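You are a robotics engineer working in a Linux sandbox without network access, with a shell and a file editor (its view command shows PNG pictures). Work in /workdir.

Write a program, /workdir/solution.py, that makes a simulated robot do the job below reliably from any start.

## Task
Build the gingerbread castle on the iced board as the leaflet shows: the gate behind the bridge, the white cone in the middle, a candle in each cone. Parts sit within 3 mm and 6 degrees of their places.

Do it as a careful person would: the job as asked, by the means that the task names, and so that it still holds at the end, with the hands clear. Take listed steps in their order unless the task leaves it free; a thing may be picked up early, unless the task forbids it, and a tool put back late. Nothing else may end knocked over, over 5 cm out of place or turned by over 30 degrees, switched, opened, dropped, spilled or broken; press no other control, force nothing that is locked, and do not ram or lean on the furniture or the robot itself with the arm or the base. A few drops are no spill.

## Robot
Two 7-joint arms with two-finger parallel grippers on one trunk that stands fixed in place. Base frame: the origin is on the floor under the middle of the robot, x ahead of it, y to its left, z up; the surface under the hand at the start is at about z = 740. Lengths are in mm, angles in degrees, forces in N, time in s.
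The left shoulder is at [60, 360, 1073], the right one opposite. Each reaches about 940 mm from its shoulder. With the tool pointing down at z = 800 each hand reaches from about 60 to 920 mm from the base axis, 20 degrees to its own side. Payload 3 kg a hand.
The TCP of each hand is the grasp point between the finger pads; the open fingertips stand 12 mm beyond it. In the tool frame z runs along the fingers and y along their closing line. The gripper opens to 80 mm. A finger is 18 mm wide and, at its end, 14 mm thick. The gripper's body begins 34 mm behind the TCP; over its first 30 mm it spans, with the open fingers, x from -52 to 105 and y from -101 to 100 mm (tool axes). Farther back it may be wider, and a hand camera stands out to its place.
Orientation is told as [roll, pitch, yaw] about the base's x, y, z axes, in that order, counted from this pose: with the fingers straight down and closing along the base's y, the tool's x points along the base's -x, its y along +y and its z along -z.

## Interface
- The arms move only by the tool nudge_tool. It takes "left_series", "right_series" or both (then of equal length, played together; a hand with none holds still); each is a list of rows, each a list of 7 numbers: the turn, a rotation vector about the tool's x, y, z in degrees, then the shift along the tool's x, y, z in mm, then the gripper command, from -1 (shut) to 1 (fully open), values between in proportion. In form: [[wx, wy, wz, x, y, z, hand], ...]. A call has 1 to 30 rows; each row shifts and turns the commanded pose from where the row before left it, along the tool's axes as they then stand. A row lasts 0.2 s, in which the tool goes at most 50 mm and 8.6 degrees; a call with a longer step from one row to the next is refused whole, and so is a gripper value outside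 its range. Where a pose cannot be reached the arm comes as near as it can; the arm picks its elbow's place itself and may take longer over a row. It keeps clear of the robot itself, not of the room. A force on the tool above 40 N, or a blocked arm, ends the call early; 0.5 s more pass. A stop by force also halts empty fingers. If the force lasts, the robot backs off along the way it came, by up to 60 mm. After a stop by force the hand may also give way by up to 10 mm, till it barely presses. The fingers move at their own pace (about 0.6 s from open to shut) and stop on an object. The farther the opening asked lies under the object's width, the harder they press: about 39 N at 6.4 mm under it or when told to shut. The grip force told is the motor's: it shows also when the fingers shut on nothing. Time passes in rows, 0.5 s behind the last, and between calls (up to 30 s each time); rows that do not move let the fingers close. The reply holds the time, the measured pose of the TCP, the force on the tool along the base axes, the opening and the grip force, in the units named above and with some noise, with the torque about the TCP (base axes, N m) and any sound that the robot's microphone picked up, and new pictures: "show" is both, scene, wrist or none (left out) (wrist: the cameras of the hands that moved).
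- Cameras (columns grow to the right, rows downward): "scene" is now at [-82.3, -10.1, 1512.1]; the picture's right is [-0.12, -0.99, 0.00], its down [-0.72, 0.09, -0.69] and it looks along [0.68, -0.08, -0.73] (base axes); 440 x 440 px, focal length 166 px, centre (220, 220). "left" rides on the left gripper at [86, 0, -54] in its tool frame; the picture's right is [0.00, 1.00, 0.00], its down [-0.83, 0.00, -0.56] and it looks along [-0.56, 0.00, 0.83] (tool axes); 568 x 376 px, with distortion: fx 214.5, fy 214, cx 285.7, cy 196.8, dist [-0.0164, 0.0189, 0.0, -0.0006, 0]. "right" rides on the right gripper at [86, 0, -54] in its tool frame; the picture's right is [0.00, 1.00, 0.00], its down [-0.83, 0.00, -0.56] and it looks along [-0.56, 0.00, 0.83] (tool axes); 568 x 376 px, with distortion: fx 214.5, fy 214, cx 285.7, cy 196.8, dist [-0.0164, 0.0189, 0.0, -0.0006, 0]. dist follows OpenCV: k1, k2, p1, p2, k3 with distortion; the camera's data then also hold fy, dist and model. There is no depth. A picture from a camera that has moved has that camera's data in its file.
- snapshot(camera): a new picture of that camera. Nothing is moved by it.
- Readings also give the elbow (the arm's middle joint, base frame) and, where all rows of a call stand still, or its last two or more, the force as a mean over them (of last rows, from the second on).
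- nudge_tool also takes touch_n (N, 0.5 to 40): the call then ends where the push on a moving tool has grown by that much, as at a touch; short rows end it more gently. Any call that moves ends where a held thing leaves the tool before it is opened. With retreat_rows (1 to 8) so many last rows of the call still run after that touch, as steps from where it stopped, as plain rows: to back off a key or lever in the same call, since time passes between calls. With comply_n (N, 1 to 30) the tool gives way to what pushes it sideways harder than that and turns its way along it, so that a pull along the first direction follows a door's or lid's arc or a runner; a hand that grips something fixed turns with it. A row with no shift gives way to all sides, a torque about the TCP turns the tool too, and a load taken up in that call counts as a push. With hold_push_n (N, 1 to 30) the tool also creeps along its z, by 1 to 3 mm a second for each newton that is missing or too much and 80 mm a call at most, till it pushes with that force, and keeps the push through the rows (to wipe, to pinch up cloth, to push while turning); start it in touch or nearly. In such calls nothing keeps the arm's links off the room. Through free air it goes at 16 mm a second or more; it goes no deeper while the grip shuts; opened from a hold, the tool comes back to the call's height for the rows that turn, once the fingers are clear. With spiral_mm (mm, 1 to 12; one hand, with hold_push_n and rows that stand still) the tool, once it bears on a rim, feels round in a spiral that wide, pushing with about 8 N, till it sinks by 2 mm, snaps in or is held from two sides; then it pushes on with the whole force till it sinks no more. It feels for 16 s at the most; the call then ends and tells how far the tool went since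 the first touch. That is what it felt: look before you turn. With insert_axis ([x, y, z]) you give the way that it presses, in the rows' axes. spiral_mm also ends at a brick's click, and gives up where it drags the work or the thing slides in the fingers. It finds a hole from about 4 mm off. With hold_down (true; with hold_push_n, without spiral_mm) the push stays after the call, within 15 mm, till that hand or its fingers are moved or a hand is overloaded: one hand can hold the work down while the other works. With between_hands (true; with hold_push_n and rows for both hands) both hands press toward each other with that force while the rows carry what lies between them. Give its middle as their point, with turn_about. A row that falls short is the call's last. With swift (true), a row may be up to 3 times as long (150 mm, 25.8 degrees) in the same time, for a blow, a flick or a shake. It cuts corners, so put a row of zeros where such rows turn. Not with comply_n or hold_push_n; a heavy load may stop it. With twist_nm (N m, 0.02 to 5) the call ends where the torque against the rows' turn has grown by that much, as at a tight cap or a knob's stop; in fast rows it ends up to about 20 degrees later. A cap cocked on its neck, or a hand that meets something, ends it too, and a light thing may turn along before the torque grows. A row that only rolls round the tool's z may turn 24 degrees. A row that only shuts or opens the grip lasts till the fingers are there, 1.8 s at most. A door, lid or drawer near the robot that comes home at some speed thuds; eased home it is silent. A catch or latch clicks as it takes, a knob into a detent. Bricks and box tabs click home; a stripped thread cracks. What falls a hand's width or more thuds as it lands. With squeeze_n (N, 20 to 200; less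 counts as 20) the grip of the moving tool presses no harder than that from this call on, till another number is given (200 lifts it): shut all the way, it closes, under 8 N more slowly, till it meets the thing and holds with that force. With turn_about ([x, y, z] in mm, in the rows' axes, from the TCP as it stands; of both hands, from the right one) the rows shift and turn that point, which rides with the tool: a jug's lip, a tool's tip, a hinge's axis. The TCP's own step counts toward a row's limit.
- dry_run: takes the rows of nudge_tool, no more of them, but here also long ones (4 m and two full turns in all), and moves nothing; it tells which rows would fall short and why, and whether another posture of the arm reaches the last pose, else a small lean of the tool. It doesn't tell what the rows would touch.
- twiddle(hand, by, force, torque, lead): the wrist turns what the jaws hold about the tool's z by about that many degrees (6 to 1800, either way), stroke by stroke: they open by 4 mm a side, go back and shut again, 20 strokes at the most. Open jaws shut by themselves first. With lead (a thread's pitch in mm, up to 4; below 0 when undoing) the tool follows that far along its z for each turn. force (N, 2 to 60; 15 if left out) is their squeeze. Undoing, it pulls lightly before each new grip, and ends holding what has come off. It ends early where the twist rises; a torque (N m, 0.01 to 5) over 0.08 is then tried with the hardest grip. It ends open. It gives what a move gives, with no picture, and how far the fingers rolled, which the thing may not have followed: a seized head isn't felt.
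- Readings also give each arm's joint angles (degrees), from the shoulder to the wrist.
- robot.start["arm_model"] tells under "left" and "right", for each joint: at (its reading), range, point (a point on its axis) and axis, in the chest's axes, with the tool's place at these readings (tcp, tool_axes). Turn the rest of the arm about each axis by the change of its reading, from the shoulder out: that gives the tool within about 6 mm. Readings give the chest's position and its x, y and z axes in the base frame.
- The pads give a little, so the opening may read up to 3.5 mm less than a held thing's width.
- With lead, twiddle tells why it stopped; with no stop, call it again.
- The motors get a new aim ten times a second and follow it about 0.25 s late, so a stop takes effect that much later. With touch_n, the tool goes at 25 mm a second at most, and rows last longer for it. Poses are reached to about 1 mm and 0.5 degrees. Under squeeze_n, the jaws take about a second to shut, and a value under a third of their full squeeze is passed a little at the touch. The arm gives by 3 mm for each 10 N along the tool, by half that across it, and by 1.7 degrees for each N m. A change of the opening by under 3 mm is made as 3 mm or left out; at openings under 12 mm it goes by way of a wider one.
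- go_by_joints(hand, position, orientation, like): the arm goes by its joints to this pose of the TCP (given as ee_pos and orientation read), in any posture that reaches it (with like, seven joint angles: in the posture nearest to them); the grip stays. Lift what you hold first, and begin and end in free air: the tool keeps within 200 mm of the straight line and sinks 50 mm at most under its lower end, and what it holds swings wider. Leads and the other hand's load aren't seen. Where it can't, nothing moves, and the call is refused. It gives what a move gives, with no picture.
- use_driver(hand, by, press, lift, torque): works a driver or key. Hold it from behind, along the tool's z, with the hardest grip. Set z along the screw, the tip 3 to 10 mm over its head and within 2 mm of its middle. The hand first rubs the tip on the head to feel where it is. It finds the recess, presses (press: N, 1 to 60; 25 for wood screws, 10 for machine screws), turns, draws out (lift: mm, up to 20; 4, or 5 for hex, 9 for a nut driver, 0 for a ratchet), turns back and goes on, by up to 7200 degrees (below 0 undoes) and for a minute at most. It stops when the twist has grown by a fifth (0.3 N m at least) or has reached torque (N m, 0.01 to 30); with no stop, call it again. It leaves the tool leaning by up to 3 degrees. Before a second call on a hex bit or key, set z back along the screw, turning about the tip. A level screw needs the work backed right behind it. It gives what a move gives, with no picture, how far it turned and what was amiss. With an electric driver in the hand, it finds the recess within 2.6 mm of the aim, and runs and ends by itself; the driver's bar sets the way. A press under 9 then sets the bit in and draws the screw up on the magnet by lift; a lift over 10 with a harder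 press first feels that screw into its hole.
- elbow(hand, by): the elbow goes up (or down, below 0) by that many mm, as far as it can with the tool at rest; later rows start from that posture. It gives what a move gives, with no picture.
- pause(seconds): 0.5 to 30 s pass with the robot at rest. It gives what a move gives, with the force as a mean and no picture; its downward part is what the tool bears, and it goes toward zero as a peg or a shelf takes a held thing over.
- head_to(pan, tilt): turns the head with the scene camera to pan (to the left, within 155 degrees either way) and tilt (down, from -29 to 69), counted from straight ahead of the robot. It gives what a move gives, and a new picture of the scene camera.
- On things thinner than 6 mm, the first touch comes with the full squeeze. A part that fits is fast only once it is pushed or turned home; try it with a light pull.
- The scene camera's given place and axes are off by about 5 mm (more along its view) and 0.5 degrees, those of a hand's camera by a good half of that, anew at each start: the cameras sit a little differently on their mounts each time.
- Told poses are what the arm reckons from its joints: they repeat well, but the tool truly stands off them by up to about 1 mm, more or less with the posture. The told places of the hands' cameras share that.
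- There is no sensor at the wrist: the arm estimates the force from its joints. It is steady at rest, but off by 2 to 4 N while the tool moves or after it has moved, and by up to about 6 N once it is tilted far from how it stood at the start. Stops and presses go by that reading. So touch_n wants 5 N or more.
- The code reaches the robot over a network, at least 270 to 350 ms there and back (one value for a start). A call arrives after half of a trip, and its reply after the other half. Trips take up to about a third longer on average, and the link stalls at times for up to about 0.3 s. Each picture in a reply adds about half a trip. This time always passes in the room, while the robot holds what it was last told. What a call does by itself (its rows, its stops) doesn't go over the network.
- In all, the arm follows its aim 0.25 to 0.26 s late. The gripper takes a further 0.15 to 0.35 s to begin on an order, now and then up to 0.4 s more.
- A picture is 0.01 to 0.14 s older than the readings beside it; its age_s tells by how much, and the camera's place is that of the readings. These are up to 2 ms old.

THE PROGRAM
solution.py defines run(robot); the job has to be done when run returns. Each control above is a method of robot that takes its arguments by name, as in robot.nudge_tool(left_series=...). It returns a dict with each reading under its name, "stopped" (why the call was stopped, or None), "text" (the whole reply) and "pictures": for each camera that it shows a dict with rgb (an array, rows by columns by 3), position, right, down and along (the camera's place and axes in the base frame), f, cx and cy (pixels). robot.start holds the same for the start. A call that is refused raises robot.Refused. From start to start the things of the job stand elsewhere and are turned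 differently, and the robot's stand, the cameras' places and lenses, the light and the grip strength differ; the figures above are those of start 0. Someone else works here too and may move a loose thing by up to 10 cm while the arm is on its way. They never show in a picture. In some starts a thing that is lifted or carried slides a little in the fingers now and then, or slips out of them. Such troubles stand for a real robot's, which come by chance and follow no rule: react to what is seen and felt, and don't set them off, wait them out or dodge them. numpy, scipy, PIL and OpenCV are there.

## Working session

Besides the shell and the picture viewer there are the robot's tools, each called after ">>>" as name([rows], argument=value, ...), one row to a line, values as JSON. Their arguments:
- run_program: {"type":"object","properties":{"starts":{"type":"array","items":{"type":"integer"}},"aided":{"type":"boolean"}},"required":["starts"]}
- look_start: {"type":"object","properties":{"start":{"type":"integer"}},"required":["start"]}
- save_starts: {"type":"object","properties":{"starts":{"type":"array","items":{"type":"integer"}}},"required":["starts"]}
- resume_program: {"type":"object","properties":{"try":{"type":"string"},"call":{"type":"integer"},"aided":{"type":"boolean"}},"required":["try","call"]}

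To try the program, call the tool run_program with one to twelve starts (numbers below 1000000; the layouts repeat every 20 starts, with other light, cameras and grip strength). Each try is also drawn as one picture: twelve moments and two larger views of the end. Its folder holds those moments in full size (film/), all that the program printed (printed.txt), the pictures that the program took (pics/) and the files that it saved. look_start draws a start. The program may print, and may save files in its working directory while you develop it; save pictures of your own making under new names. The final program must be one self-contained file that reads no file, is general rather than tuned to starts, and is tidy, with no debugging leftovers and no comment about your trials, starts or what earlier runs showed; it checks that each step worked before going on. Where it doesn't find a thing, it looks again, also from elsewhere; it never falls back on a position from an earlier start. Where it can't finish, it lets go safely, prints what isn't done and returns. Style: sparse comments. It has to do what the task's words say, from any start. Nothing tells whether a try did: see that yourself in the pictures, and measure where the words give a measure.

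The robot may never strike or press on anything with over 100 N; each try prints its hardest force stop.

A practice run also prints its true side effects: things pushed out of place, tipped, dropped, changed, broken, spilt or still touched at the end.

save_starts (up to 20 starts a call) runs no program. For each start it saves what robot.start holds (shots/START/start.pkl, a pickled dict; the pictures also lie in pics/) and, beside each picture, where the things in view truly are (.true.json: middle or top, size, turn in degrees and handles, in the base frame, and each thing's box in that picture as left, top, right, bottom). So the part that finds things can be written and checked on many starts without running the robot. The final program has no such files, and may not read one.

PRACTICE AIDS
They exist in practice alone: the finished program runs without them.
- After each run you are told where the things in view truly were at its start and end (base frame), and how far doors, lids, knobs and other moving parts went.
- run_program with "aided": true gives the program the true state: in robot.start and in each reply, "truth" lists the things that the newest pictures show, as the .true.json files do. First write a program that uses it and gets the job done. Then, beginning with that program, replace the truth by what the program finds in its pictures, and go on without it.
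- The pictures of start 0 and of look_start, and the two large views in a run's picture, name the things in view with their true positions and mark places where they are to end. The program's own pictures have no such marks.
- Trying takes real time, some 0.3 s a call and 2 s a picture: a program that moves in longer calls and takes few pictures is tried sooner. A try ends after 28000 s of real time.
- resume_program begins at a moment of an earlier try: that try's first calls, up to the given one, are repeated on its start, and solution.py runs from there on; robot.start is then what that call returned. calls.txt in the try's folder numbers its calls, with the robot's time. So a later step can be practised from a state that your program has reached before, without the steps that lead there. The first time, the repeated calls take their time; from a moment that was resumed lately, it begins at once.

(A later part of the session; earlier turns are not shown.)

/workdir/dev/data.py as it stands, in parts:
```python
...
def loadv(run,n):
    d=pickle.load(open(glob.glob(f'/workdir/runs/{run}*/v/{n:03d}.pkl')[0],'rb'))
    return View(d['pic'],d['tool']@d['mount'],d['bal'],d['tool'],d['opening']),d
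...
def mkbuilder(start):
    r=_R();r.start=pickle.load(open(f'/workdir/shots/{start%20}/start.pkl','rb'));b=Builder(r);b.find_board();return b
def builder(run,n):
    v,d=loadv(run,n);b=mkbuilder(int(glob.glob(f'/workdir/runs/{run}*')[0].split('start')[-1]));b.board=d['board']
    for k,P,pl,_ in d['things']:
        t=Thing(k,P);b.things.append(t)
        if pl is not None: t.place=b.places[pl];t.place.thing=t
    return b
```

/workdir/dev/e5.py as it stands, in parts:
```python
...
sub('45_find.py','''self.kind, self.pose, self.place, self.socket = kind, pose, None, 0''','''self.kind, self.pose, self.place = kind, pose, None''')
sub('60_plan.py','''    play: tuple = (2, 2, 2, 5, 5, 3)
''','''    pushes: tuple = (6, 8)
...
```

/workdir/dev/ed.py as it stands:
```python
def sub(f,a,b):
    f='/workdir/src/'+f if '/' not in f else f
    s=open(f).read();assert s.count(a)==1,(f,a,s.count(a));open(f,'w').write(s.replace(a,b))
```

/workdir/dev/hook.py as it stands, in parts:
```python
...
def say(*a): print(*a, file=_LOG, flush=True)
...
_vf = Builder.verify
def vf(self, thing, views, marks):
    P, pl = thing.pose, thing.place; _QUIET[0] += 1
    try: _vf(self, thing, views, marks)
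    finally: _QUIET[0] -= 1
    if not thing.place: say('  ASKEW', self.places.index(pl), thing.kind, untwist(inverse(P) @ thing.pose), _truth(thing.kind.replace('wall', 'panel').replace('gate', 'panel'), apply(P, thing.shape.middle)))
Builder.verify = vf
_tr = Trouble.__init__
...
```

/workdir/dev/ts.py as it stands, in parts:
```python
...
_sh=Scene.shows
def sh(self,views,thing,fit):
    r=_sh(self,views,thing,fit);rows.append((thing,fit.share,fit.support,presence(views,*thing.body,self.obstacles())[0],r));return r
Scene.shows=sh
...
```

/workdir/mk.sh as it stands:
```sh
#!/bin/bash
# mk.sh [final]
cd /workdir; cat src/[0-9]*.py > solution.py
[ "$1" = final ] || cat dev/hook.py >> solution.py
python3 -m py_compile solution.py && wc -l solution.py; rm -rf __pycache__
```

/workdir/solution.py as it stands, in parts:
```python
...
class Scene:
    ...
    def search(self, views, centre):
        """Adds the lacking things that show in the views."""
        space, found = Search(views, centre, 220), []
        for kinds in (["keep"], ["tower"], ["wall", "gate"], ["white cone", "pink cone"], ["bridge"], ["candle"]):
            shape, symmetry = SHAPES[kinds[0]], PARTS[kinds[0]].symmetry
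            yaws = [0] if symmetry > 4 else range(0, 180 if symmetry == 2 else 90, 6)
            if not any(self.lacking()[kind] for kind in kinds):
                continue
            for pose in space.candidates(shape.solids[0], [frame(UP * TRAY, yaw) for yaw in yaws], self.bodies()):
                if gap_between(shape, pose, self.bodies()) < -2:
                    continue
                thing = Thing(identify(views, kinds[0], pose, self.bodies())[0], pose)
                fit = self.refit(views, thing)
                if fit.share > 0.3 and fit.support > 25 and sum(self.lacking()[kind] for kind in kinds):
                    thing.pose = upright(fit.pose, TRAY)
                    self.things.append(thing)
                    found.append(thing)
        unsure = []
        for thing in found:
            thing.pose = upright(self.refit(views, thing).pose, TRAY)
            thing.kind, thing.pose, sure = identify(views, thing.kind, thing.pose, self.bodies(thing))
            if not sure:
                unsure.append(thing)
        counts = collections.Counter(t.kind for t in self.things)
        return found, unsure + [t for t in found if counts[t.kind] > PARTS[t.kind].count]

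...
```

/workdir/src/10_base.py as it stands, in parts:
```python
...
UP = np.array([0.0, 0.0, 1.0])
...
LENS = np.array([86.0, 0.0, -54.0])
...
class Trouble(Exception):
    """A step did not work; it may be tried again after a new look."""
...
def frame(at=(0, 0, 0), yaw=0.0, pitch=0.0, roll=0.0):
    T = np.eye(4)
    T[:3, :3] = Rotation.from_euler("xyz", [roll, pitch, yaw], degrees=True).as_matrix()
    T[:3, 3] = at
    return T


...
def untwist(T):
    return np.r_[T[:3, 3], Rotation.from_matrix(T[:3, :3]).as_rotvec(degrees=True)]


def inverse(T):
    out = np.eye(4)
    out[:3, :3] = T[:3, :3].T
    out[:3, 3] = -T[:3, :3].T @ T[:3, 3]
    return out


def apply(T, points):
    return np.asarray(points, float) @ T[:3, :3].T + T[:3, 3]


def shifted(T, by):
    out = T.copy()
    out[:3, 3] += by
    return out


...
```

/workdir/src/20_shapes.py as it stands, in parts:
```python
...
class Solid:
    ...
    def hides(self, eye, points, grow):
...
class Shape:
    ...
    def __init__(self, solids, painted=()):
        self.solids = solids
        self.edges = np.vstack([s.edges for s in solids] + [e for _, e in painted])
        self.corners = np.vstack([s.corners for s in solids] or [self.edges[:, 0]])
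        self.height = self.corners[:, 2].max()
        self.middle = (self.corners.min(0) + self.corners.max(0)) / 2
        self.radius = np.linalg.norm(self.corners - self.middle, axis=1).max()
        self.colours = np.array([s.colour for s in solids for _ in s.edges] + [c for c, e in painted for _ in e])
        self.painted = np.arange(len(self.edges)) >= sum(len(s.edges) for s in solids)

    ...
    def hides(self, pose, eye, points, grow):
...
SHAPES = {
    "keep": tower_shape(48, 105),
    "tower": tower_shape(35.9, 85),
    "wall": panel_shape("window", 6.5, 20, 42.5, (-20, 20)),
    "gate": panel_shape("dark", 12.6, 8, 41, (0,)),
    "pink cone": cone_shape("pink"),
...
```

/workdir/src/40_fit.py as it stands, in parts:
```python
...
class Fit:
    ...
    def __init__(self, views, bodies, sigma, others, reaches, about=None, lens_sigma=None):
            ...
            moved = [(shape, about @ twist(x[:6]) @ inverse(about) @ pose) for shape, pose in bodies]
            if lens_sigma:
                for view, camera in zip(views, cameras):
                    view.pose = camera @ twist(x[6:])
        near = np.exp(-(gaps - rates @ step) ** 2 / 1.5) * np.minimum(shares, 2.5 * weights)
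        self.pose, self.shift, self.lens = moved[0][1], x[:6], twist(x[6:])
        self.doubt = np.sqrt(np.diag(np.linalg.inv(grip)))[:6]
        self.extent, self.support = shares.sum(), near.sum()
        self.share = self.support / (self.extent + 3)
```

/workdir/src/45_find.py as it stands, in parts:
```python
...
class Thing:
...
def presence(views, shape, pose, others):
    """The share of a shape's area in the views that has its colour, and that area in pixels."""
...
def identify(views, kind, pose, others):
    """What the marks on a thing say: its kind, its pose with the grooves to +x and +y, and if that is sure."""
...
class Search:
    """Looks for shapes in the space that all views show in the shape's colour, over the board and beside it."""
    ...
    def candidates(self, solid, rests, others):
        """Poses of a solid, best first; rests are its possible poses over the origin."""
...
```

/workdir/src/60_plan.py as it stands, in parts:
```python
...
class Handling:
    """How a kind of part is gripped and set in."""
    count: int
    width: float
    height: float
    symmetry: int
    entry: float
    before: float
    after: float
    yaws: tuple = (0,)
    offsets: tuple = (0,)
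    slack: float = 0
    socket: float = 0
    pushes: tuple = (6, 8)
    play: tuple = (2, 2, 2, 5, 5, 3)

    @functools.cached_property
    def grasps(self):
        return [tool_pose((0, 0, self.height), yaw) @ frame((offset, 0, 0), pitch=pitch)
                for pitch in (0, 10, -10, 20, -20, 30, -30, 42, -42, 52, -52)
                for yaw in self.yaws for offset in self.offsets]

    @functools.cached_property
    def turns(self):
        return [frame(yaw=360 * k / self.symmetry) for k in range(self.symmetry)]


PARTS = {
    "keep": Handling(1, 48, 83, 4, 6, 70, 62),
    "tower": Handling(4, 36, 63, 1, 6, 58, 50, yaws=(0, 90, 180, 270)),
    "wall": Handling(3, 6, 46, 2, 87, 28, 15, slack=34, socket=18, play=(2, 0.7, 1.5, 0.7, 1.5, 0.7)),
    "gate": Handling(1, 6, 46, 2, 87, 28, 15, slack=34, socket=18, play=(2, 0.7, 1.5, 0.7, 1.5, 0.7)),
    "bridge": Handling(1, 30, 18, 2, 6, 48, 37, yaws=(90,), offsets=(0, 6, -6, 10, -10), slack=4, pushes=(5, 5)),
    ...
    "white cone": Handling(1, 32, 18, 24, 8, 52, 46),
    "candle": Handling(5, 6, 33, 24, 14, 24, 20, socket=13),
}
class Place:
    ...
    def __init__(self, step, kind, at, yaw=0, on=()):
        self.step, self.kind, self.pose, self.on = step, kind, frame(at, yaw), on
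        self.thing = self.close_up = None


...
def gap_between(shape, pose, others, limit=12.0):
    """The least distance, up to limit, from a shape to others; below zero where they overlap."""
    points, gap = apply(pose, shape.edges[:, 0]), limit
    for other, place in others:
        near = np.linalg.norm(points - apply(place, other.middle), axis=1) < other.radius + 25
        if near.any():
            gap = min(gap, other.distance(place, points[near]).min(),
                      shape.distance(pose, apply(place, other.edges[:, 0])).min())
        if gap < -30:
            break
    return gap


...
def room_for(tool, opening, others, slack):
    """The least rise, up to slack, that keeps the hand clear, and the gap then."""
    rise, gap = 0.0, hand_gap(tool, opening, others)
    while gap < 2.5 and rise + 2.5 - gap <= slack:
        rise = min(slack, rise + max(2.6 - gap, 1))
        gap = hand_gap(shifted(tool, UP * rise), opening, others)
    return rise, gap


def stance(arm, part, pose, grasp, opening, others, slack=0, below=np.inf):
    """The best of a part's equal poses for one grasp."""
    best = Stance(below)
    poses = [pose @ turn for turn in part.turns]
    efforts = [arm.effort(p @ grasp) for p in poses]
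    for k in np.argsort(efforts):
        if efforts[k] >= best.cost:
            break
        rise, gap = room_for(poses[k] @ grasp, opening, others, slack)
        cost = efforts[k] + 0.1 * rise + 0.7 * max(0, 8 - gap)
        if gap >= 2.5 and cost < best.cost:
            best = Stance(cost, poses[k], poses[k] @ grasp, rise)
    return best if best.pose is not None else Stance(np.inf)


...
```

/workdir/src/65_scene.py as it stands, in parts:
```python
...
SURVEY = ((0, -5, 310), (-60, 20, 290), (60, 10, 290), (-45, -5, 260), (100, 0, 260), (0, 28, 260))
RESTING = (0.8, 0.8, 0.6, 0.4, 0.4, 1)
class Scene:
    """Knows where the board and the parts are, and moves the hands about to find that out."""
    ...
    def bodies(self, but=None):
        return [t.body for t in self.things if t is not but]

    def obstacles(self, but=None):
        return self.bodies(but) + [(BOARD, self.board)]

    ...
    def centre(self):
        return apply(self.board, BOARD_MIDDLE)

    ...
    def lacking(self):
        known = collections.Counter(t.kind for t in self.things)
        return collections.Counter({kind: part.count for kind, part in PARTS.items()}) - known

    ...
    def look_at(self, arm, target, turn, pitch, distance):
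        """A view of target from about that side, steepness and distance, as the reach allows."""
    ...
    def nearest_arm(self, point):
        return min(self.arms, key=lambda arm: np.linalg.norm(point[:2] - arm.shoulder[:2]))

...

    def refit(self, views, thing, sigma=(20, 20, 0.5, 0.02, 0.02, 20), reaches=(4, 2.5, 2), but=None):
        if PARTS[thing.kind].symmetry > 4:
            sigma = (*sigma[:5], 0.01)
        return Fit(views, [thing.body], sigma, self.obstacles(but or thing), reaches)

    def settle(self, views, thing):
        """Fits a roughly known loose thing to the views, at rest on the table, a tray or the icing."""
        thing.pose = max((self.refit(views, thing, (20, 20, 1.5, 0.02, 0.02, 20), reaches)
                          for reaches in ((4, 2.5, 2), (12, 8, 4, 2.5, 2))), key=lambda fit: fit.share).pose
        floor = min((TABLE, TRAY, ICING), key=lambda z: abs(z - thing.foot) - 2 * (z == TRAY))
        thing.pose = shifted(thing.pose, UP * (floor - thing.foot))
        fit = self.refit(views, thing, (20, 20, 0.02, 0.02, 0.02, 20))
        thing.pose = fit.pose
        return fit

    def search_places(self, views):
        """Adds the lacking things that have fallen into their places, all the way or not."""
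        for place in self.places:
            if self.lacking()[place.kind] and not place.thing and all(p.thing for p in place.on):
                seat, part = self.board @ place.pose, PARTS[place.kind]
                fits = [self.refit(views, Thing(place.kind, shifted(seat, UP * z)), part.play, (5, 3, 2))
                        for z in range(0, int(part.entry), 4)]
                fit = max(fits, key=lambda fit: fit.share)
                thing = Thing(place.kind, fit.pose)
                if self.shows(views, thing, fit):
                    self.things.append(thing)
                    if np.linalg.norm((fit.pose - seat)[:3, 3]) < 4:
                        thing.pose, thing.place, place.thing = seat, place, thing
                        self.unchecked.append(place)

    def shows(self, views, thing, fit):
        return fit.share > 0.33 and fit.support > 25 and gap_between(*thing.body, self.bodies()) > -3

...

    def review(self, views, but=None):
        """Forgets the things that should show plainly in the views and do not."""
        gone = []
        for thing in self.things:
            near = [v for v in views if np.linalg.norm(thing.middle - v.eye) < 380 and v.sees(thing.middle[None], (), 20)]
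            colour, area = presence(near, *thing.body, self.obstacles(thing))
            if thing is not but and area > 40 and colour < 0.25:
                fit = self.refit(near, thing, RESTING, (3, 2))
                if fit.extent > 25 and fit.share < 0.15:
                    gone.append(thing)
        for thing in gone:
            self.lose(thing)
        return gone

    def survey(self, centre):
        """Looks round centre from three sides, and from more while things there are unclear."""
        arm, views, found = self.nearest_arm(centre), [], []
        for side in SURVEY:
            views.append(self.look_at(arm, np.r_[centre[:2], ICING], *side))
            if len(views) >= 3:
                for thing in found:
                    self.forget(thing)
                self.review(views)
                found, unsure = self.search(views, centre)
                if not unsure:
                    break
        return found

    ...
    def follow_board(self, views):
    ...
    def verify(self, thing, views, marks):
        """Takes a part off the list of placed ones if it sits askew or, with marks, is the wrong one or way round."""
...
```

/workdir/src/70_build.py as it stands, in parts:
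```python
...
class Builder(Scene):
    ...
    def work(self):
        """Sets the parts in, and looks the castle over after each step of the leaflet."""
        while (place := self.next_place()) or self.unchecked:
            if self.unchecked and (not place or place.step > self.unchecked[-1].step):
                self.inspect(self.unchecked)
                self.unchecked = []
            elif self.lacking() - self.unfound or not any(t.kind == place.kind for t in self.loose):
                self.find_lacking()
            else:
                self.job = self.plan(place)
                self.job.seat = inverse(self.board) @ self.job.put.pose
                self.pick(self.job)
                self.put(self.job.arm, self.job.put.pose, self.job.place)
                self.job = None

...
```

View /workdir/dev/a.png

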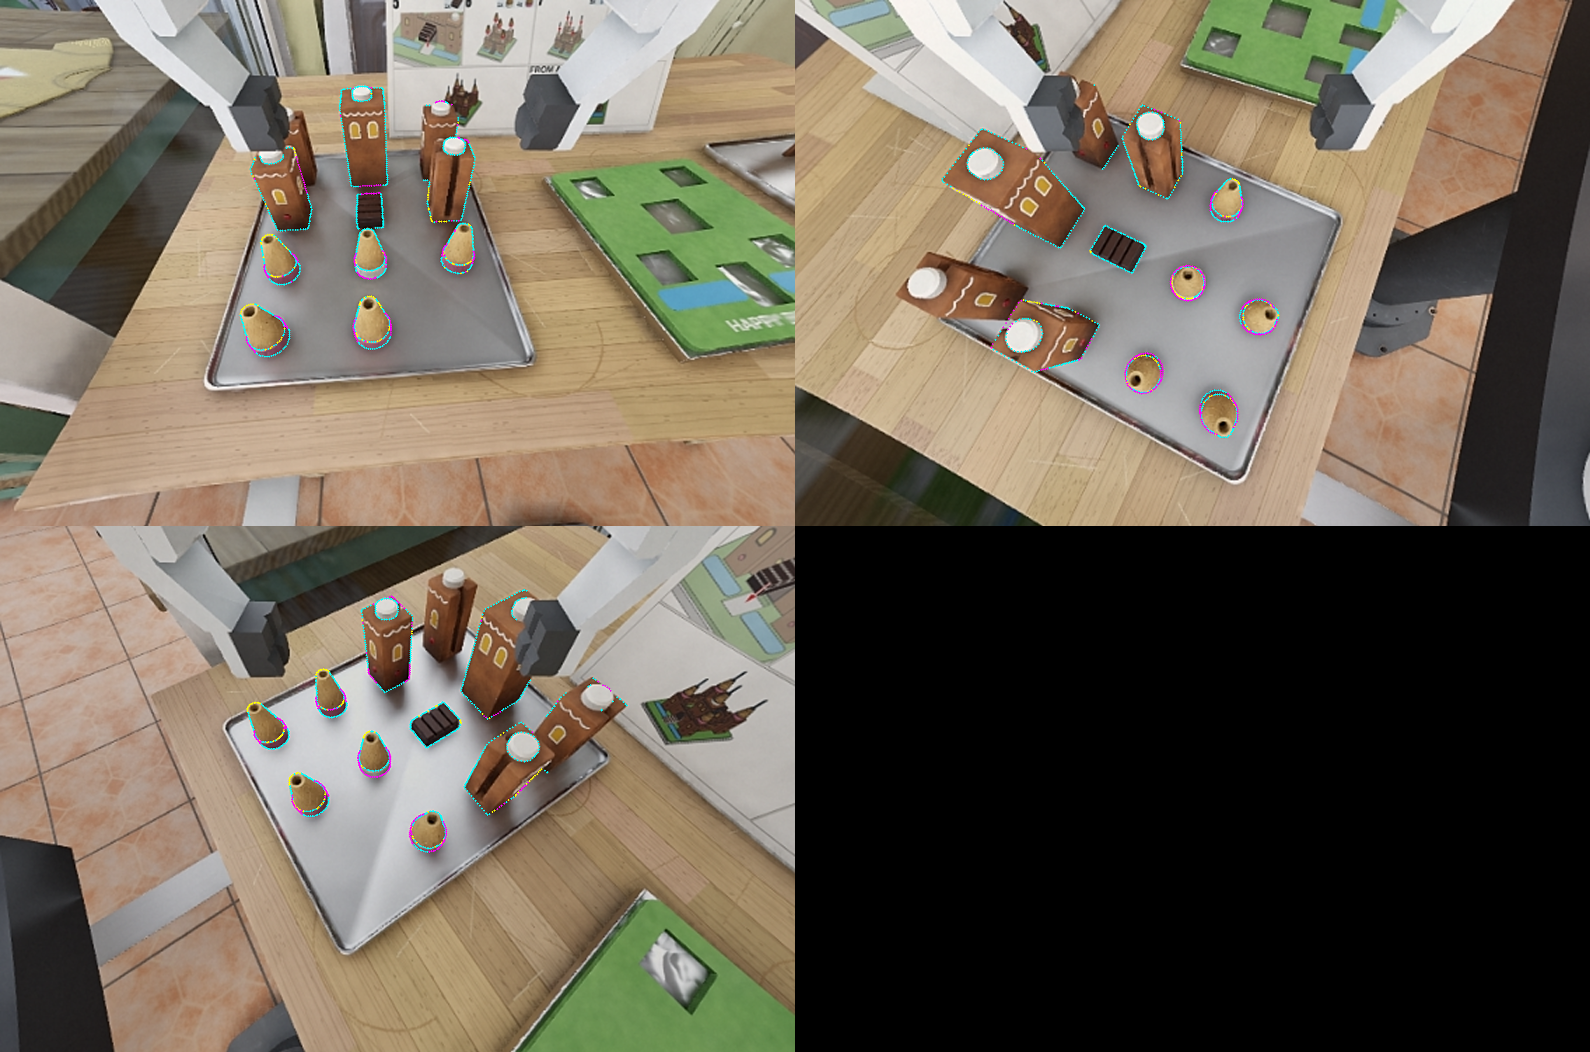

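```bash
cd /workdir && cat > dev/e1.py <<'E'
exec(open('/workdir/dev/ed.py').read())
sub('20_shapes.py','''        self.height = self.corners[:, 2].max()
''','''        self.probes = np.vstack([self.edges[:, 0]] + [s.middle for s in solids])
        self.height = self.corners[:, 2].max()
''')
sub('60_plan.py','''apply(pose, shape.edges[:, 0]), limit''','''apply(pose, shape.probes), limit''')
sub('60_plan.py','''apply(place, other.edges[:, 0])''','''apply(place, other.probes)''')
s=open('/workdir/src/65_scene.py').read()
a=s.index('    def shows(self');b=s.index('    def review(')
s=s[:a]+'''    def shows(self, thing, fit):
        return fit.share > 0.36 and fit.support > 25 and gap_between(*thing.body, self.bodies()) > -3

    def search_kinds(self, space, kinds):
        """Adds the lacking things of one shape that show in the space."""
        shape, symmetry, trials, found = SHAPES[kinds[0]], PARTS[kinds[0]].symmetry, [], []
        yaws = [0] if symmetry > 4 else range(0, 180 if symmetry == 2 else 90, 6)
        for pose in space.candidates(shape.solids[0], [frame(yaw=yaw) for yaw in yaws], self.bodies()):
            if gap_between(shape, pose, self.bodies()) > -6:
                thing = Thing(identify(space.views, kinds[0], pose, self.bodies())[0], pose)
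                trials.append((thing, self.settle(space.views, thing)))
        for thing, fit in sorted(trials, key=lambda trial: -trial[1].share):
            if self.lacking().keys() & kinds and self.shows(thing, fit):
                self.things.append(thing)
                found.append(thing)
        return found

    def search(self, views, centre):
        """Adds the lacking things that show in the views; gives them, and those of them that are unclear."""
        space, found, unsure = Search(views, centre, self.board), [], []
        for kinds in (["keep"], ["tower"], ["wall", "gate"], ["white cone", "pink cone"], ["bridge"], ["candle"]):
            while self.lacking().keys() & kinds and (more := self.search_kinds(space, kinds)):
                found += more
        for thing in found:
            thing.pose = self.refit(views, thing).pose
            thing.kind, thing.pose, sure = identify(views, thing.kind, thing.pose, self.bodies(thing))
            if not sure:
                unsure.append(thing)
        counts = collections.Counter(t.kind for t in self.things)
        return found, unsure + [t for t in found if counts[t.kind] > PARTS[t.kind].count]

'''+s[b:]
s=s.replace("self.shows(views, thing, fit)","self.shows(thing, fit)").replace("fit = self.refit(views, thing, (20, 20, 0.02, 0.02, 0.02, 20))","fit = self.refit(views, thing)").replace("sigma=(20, 20, 0.5, 0.02, 0.02, 20)","sigma=(20, 20, 0.02, 0.02, 0.02, 20)")
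open('/workdir/src/65_scene.py','w').write(s)
s=open('/workdir/dev/ts.py').read()
s=s.replace("def sh(self,views,thing,fit):","def sh(self,thing,fit):").replace("r=_sh(self,views,thing,fit)","r=_sh(self,thing,fit)").replace("presence(views,*thing.body,self.obstacles())[0],r","0,r")
open('/workdir/dev/ts.py','w').write(s)
E
python3 dev/e1.py; python3 dev/ts.py 013 > dev/o1.txt 2>&1 & python3 dev/ts.py 014 > dev/o2.txt 2>&1; wait; cat dev/o1.txt dev/o2.txt | sed "s/np.float64//g; s/start//; s/z {744} //; s/'//g" > dev/o.txt; wc -l dev/o.txt;  grep -v "r 9 uns 0.*\[\] \|l 11 uns 0.*\[\] " dev/o.txt; grep -c " 0.0 minq" dev/o.txt; tail -2 dev/o.txt
```

```text
43 dev/o.txt
45 l 11 uns 0 err 1.3 [(0.5, 0.67, pink cone), (0.51, 0.73, white cone)] 0.57 minq 0.48 pink cone rej 1 [tower 0.76 0.00 0] 6s
49 l 11 uns 1 err 0.9 [(0.49, 0.85, pink cone), (0.53, 0.79, pink cone)] 0.49 minq 0.49 pink cone rej 2 [] 7s
56 r 9 uns 0 err 1.0 [(0.56, 0.71, candle), (0.58, 0.7, candle)] 0.69 minq 0.56 candle rej 17 [bridge 0.29 0.00 99] 8s
56 l 11 uns 1 err 0.7 [(0.52, 0.85, white cone), (0.55, 0.76, pink cone)] 0.75 minq 0.53 white cone rej 0 [] 7s
58 l 11 uns 0 err 1.5 [(0.51, 0.8, pink cone), (0.53, 0.79, pink cone)] 0.53 minq 0.50 pink cone rej 1 [tower 0.80 0.00 0] 8s
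62 l 11 uns 1 err 1.3 [(0.53, 0.84, pink cone), (0.54, 0.76, pink cone)] 0.53 minq 0.51 pink cone rej 0 [] 7s
67 l 11 uns 1 err 1.1 [(0.51, 0.77, pink cone), (0.52, 0.82, white cone)] 0.55 minq 0.51 white cone rej 0 [] 7s
69 l 11 uns 1 err 1.1 [(0.48, 0.91, pink cone), (0.49, 0.89, pink cone)] 0.42 minq 0.48 white cone rej 0 [] 7s
0
73 r 9 uns 0 err 0.9 [(0.58, 0.75, candle), (0.59, 0.63, wall)] 0.63 minq 0.55 wall rej 14 [] 7s
73 l 11 uns 0 err 1.1 [(0.53, 0.84, pink cone), (0.56, 0.85, pink cone)] 0.63 minq 0.52 pink cone rej 0 [] 7s
```

```bash
cd /workdir; sed -n '/def refit/,$p' src/65_scene.py | grep -n "def " ; grep -h "ASKEW" runs/013*/log.txt | cut -c1-170; grep -h "PLAN.*bridge" runs/013*/log.txt runs/014*/log.txt | cut -c1-150
```

```text
1:    def refit(self, views, thing, sigma=(20, 20, 0.02, 0.02, 0.02, 20), reaches=(4, 2.5, 2), but=None):
6:    def settle(self, views, thing):
16:    def search_places(self, views):
31:    def shows(self, thing, fit):
34:    def search_kinds(self, space, kinds):
48:    def search(self, views, centre):
62:    def review(self, views, but=None):
76:    def survey(self, centre):
90:    def get_to_know(self):
104:    def find_lacking(self):
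113:    def follow_board(self, views):
114:        def fit_at(pose, sigma, reaches):
126:    def verify(self, thing, views, marks):
146:    def inspect(self, new):
  ASKEW 19 candle [-1.5  1.  16.  -0.3 -5.2  0. ] T(d[-1.9 -2.4 -0.2] yaw-62 tilt5)
  ASKEW 17 candle [-0.3  0.9 12.  -4.  -2.4  0. ] T(d[-2.2  0.4 -0.3] yaw-62 tilt5)
  ASKEW 15 candle [-0.2  0.9 15.9 -5.4  0.4 -0. ] T(d[-2.3 -0.3 -0.4] yaw-60 tilt5)
  ASKEW 19 candle [-0.4 -0.2 -0.4 -1.8 -4.5  0. ] T(d[-1.3 -1.8 -0.3] yaw-81 tilt5)
  ASKEW 19 candle [-1.  -0.3 13.  -0.2 -5.2 -0. ] T(d[-1.2 -1.7 -0.3] yaw-82 tilt5)
PLAN 9 bridge left direct cost 17.5 grasp 20 [-20.   -7.5] [-20.  -10.1] short 3.6 0.9s
PLAN 9 bridge left direct cost 18.7 grasp 20 [ -20.  -186.7] [-20.  -10.1] short 3.6 1.2s
PLAN 9 bridge left direct cost 17.1 grasp 20 [-20.    2.5] [-20.  -80.4] short 3.6 0.6s
PLAN 9 bridge left direct cost 17.4 grasp 20 [-20.    3.4] [-20.  -14.6] short 3.6 0.7s
PLAN 9 bridge left direct cost 17.4 grasp 20 [-20.    2.6] [-20.   -3.1] short 3.6 0.7s
PLAN 9 bridge left direct cost 17.5 grasp 20 [-20.   -9.6] [-20.1  -0. ] short 3.6 0.6s
PLAN 9 bridge left direct cost 17.5 grasp 20 [-20.    1.9] [-20.  -10.9] short 3.6 1.0s
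PLAN 9 bridge left direct cost 17.2 grasp 20 [-20.    3.4] [-20.1   7.5] short 3.6 0.6s
PLAN 9 bridge left direct cost 17.4 grasp 20 [-20.    2.5] [-20.  -10.8] short 3.6 0.6s
PLAN 9 bridge left direct cost 17.3 grasp 20 [-20.   -0.4] [-20.   5.] short 3.6 0.6s
PLAN 9 bridge left direct cost 17.4 grasp 20 [-20.   -2.6] [-19.9   4.8] short 3.6 0.7s
PLAN 9 bridge left direct cost 17.5 grasp 20 [-20.   -3.4] [-20.    7.2] short 3.6 0.7s
PLAN 9 bridge right direct cost 17.2 grasp 20 [-20.   -0.5] [-20.   -2.4] short 3.6 1.0s
PLAN 9 bridge left direct cost 17.1 grasp 20 [-20.    2.4] [-20.   -2.9] short 3.6 0.7s
```

```bash
cd /workdir && cat > dev/e1.py <<'E'
exec(open('/workdir/dev/ed.py').read())
s=open('/workdir/src/65_scene.py').read()
a=s.index('    def verify(self')
s=s[:a]+'''    def verify(self, thing, views, marks):
        """Tells if a placed part sits straight and, with marks, is the right one and way round; else notes how it is."""
        part, seated = PARTS[thing.kind], self.refit(views, thing, RESTING, (3, 2))
        guesses = [(shifted(thing.pose, UP * z), part.play) for z in range(0, part.perch + 1, 4)]
        if thing.kind == "bridge":
            guesses += [(thing.pose @ frame((0, 1.5 * s, 3), roll=8 * s), (0.7, 0.7, 0.5, 1, 1, 1)) for s in (1, -1)]
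        free = max((self.refit(views, Thing(thing.kind, pose), sigma, (5, 3, 2), thing) for pose, sigma in guesses),
                   key=lambda fit: fit.support)
        off = np.linalg.norm(apply(free.pose, thing.shape.middle) - thing.middle)
        turn = np.linalg.norm(untwist(inverse(thing.pose) @ free.pose)[3:])
        askew = max(off / 3, turn / 6) > (0.8 if thing.place.redone < 2 else 1)
        kind, pose, sure = identify(views, thing.kind, thing.pose, self.obstacles(thing))
        if askew and free.support > 1.25 * seated.support + 8 and free.share > max(0.35, seated.share + 0.05):
            thing.pose = free.pose
        elif marks and sure and (kind != thing.kind or not np.allclose(pose, thing.pose)):
            thing.kind, thing.pose = kind, pose
        else:
            return True
        thing.place.redone += 1
        thing.place.thing = thing.place = None
        return False

    def inspect(self):
        """Looks at the castle from three sides for parts that are gone or sit wrong; new ones are checked closer."""
        arm = self.nearest_arm(self.centre)
        views = [self.look_at(arm, self.board[:3, 3] + UP * 50, *side) for side in ((0, 0, 270), (-65, 10, 270), (65, 10, 270))]
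        self.follow_board(views)
        self.review(views)
        new, self.unchecked, wrong = self.unchecked, [], []
        for place in self.places[::-1]:
            if place.thing and not any(other.thing and place in other.on for other in self.places):
                close = [place.close_up] if place in new and place.kind == "bridge" and place.close_up else []
                if not self.verify(place.thing, views + close, place in new):
                    wrong.append(place.kind)
        if wrong:
            raise Trouble("not sitting right: " + ", ".join(wrong))
'''
open('/workdir/src/65_scene.py','w').write(s)
sub('70_build.py','''                self.inspect(self.unchecked)
                self.unchecked = []
''','''                self.inspect()
''')
sub('60_plan.py','''        self.thing = self.close_up = None
''','''        self.thing, self.close_up, self.redone = None, None, 0
''')
sub('60_plan.py','''    play: tuple = (2, 2, 2, 5, 5, 3)
''','''    play: tuple = (2, 2, 2, 5, 5, 3)
    perch: int = 16
''')
sub('60_plan.py','''Handling(5, 6, 33, 24, 14, 24, 20, socket=13)''','''Handling(5, 6, 33, 24, 14, 24, 20, socket=13, play=(1.5, 1.5, 0.5, 5, 5, 3), perch=0)''')
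sub('60_plan.py','''        cost = efforts[k] + 0.1 * rise + 0.7 * max(0, 8 - gap)
''','''        eye = apply(poses[k] @ grasp, LENS)
        blind = any(shape.hides(at, eye, pose[None, :3, 3] + UP * 12, 1)[0] for shape, at in others if opening == part.before)
        cost = efforts[k] + 0.1 * rise + 0.7 * max(0, 8 - gap) + 3 * blind
''')
sub('65_scene.py','''                self.review(views)
                found, unsure''','''                self.review(views)
                self.search_places(views)
                found, unsure''')
sub('65_scene.py','''for z in range(0, int(part.entry), 4)]''','''for z in range(0, max(part.perch, part.entry - 20) + 1, 4)]''')
sub('/workdir/dev/hook.py','''    try: _vf(self, thing, views, marks)
''','''    try: r = _vf(self, thing, views, marks)
''')
sub('/workdir/dev/hook.py','''Builder.verify = vf''','''    return r
Builder.verify = vf
_sp = Builder.search_places
def sp(self, views):
    n = len(self.things); _QUIET[0] += 1
    try: _sp(self, views)
    finally: _QUIET[0] -= 1
    for t in self.things[n:]: say('  ADOPT', t.kind, t.pose[:3, 3], t.place is not None)
Builder.search_places = sp''')
E
python3 dev/e1.py; cat > dev/t.py <<'E'
exec(open('/workdir/dev/data.py').read())
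import time
# re-adoption test
for run,ns,but in (('013_start42',None,0),('013_start58',None,0),('014_start61',(36,37,38),0),('014_start61',(42,43,44),0),('014_start62',(43,44,45),0),('014_start67',(77,78,79),0),('014_start69',(73,74,75),0),('014_start72',(32,33,34),0),('014_start73',(21,22,23),0),('014_start69',(78,79,80),0),('014_start61',(20,21,22),0),('014_start72',(48,49,50),0)):
    if ns is None:
        L=open(f'/workdir/runs/{run}/log.txt').read().split('\n');i=[i for i,l in enumerate(L) if 'SLIP' in l][-1]
        ns=[int(x.split()[1]) for x in L[i:] if x.startswith('  look')][:3]
    vs=[loadv(run,n)[0] for n in ns];b=builder(run,ns[0]);n=len(b.things);t0=time.time()
    out=[]
    def sh(self,t,f,o=Scene.__dict__['shows']): out.append('%s %.2f %d'%(t.kind,f.share,f.support));return o(self,t,f)
    b.shows=sh.__get__(b)
    b.search_places(vs);print(run,ns,dict(b.lacking()),out,[(t.kind,apply(inverse(b.board),t.middle).round(),t.place is not None) for t in b.things[n:]],'%.1fs'%(time.time()-t0))
E
python3 dev/t.py
```

```text
013_start42 [63, 64, 65] {'wall': 1} ['wall 0.54 147'] [] 1.5s
013_start58 [57, 58, 59] {'wall': 1} ['wall 0.53 135'] [] 1.6s
014_start61 (36, 37, 38) {'keep': 1, 'tower': 3, 'gate': 1} ['keep 0.04 13', 'tower 0.08 22', 'tower 0.80 217', 'tower 0.03 9', 'tower 0.04 10'] [('tower', array([ 62., -62.,  40.]), True)] 1.6s
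014_start61 (42, 43, 44) {'keep': 1, 'tower': 3, 'wall': 1, 'gate': 1} ['keep 0.04 14', 'tower 0.05 14', 'tower 0.84 241', 'tower 0.07 20', 'tower 0.09 25'] [('tower', array([ 62., -62.,  40.]), True)] 1.3s
014_start62 (43, 44, 45) {'tower': 3, 'wall': 1} ['tower 0.05 14', 'tower 0.80 220', 'tower 0.02 8', 'tower 0.04 14'] [('tower', array([ 62., -62.,  40.]), True)] 1.4s
014_start67 (77, 78, 79) {'bridge': 1, 'pink cone': 2} ['bridge 0.06 6', 'pink cone 0.55 96', 'pink cone 0.05 5', 'pink cone 0.01 0', 'pink cone 0.00 0'] [] 1.5s
014_start69 (73, 74, 75) {'bridge': 1, 'pink cone': 2} ['bridge 0.15 14', 'pink cone 0.01 2', 'pink cone 0.04 16', 'pink cone 0.60 225', 'pink cone 0.01 3'] [] 1.6s
014_start72 (32, 33, 34) {'tower': 1} ['tower 0.00 0', 'tower 0.71 68', 'tower 0.84 173', 'tower 0.18 12'] [('tower', array([62., 62., 40.]), True)] 1.1s
014_start73 (21, 22, 23) {'gate': 1} [] [] 0.0s
014_start69 (78, 79, 80) {'bridge': 1, 'pink cone': 3} ['bridge 0.15 34', 'pink cone 0.05 20', 'pink cone 0.03 9', 'pink cone 0.62 153', 'pink cone 0.01 4'] [] 1.4s
014_start61 (20, 21, 22) {'keep': 1, 'tower': 1, 'gate': 1} ['keep 0.00 0', 'tower 0.01 2', 'tower 0.01 2', 'tower 0.03 6', 'tower 0.07 22'] [] 1.6s
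014_start72 (48, 49, 50) {'tower': 2, 'wall': 2} ['tower 0.02 6', 'tower 0.71 195', 'tower 0.03 10', 'wall 0.08 34'] [('tower', array([62., 62., 40.]), True)] 2.6s
```

```bash
cd /workdir && cat > dev/e1.py <<'E'
exec(open('/workdir/dev/ed.py').read())
sub('65_scene.py','''    def shows(self, thing, fit):
        return fit.share > 0.36 and fit.support > 25 and gap_between(*thing.body, self.bodies()) > -3

''','')
sub('65_scene.py','''if self.shows(thing, fit):
                    self.things.append(thing)
                    if np''','''if fit.plain and gap_between(*thing.body, [t.body for t in self.loose]) > -3:
                    self.things.append(thing)
                    if np''')
sub('65_scene.py','''and self.shows(thing, fit):''','''and fit.plain and gap_between(*thing.body, self.bodies()) > -3:''')
sub('40_fit.py','''        self.share = self.support / (self.extent + 3)
''','''        self.share = self.support / (self.extent + 3)
        self.plain = self.share > 0.36 and self.support > 25
''')
s=open('/workdir/dev/t.py').read()
s='\n'.join(l for l in s.split('\n') if 'def sh' not in l and 'b.shows' not in l)
open('/workdir/dev/t.py','w').write(s)
E
python3 dev/e1.py; python3 dev/t.py
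cat > dev/t2.py <<'E'
# can look_at reach every spot of the table?
exec(open('/workdir/dev/data.py').read())
for lay in (1,3,14,16):
    b=mkbuilder(lay);bad=[]
    b.travel=lambda *a,**k:None;b.make_way=b.rise=lambda a:None
    for a in b.arms:a.look=lambda:1
    for x in range(-260,261,130):
        for y in range(-520,521,130):
            c=b.centre+(x,y,0)
            for side in SURVEY:
                try:b.look_at(b.nearest_arm(c),c,*side)
                except Trouble: bad.append((x,y,side[0]))
    print(lay,b.centre.round(),round(b.room.edge),len(bad),bad[:12])
E
timeout 500 python3 dev/t2.py
```

```text
013_start42 [63, 64, 65] {} [] [('wall', array([62.,  0., 33.]), True)] 1.6s
013_start58 [57, 58, 59] {} [] [('wall', array([-62.,   0.,  33.]), True)] 1.8s
014_start61 (36, 37, 38) {'keep': 1, 'tower': 3, 'gate': 1} [] [('tower', array([ 62., -62.,  40.]), True)] 1.3s
014_start61 (42, 43, 44) {'keep': 1, 'tower': 3, 'wall': 1, 'gate': 1} [] [('tower', array([ 62., -62.,  40.]), True)] 1.2s
014_start62 (43, 44, 45) {'tower': 3, 'wall': 1} [] [('tower', array([ 62., -62.,  40.]), True)] 1.3s
014_start67 (77, 78, 79) {'bridge': 1, 'pink cone': 2} [] [] 1.5s
014_start69 (73, 74, 75) {'bridge': 1, 'pink cone': 1} [] [('pink cone', array([ 62.,  62., 104.]), True)] 1.5s
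014_start72 (32, 33, 34) {'tower': 1} [] [('tower', array([62., 62., 40.]), True)] 1.5s
014_start73 (21, 22, 23) {'gate': 1} [] [] 0.0s
014_start69 (78, 79, 80) {'bridge': 1, 'pink cone': 2} [] [('pink cone', array([ 62.,  62., 104.]), True)] 1.5s
014_start61 (20, 21, 22) {'keep': 1, 'tower': 1, 'gate': 1} [] [] 1.5s
014_start72 (48, 49, 50) {'tower': 2, 'wall': 2} [] [('tower', array([62., 62., 40.]), True)] 2.6s
1 [ 604. -128.  758.] 395 0 []
3 [600. -92. 758.] 437 0 []
14 [ 708. -184.  758.] 390 1 [(260, -520, 0)]
16 [488.   4. 758.] 584 0 []
```

```bash
cd /workdir && python3 - <<'E'
exec(open('/workdir/dev/data.py').read())
b=builder('014_start67',77)
print([(t.kind,apply(inverse(b.board),t.middle).round()) for t in b.things if 'cone' in t.kind])
E
timeout 400 python3 dev/plansim.py 0 14 2>&1 | tail -8 | cut -c1-400; ./mk.sh; python3 -c "import ast;ast.parse(open('solution.py').read())"; grep -c "drop experiment" solution.py
```

```text
[('pink cone', array([-415., -201.,   10.])), ('pink cone', array([-62., -62., 124.])), ('white cone', array([-327., -125.,   10.]))]
0 kL tR4 tL tL tL wR7 wR7 wR7 gR7 bL19/20 pR pR pL pL wL cR cR cR cR cR {'gap': 31, 'stretch': 689, 'rows': 1161, 'turn': 150} 7s
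14 *kL kR tR tR11/10 *tL tR tL4/10 wR7 wR7 wR7 gR7 bL20/20 pR pR pR pL4/10 wR cR cR cR cR cR {'gap': 31, 'stretch': 695, 'rows': 1296, 'turn': 149} 7s
1712 solution.py
0
```

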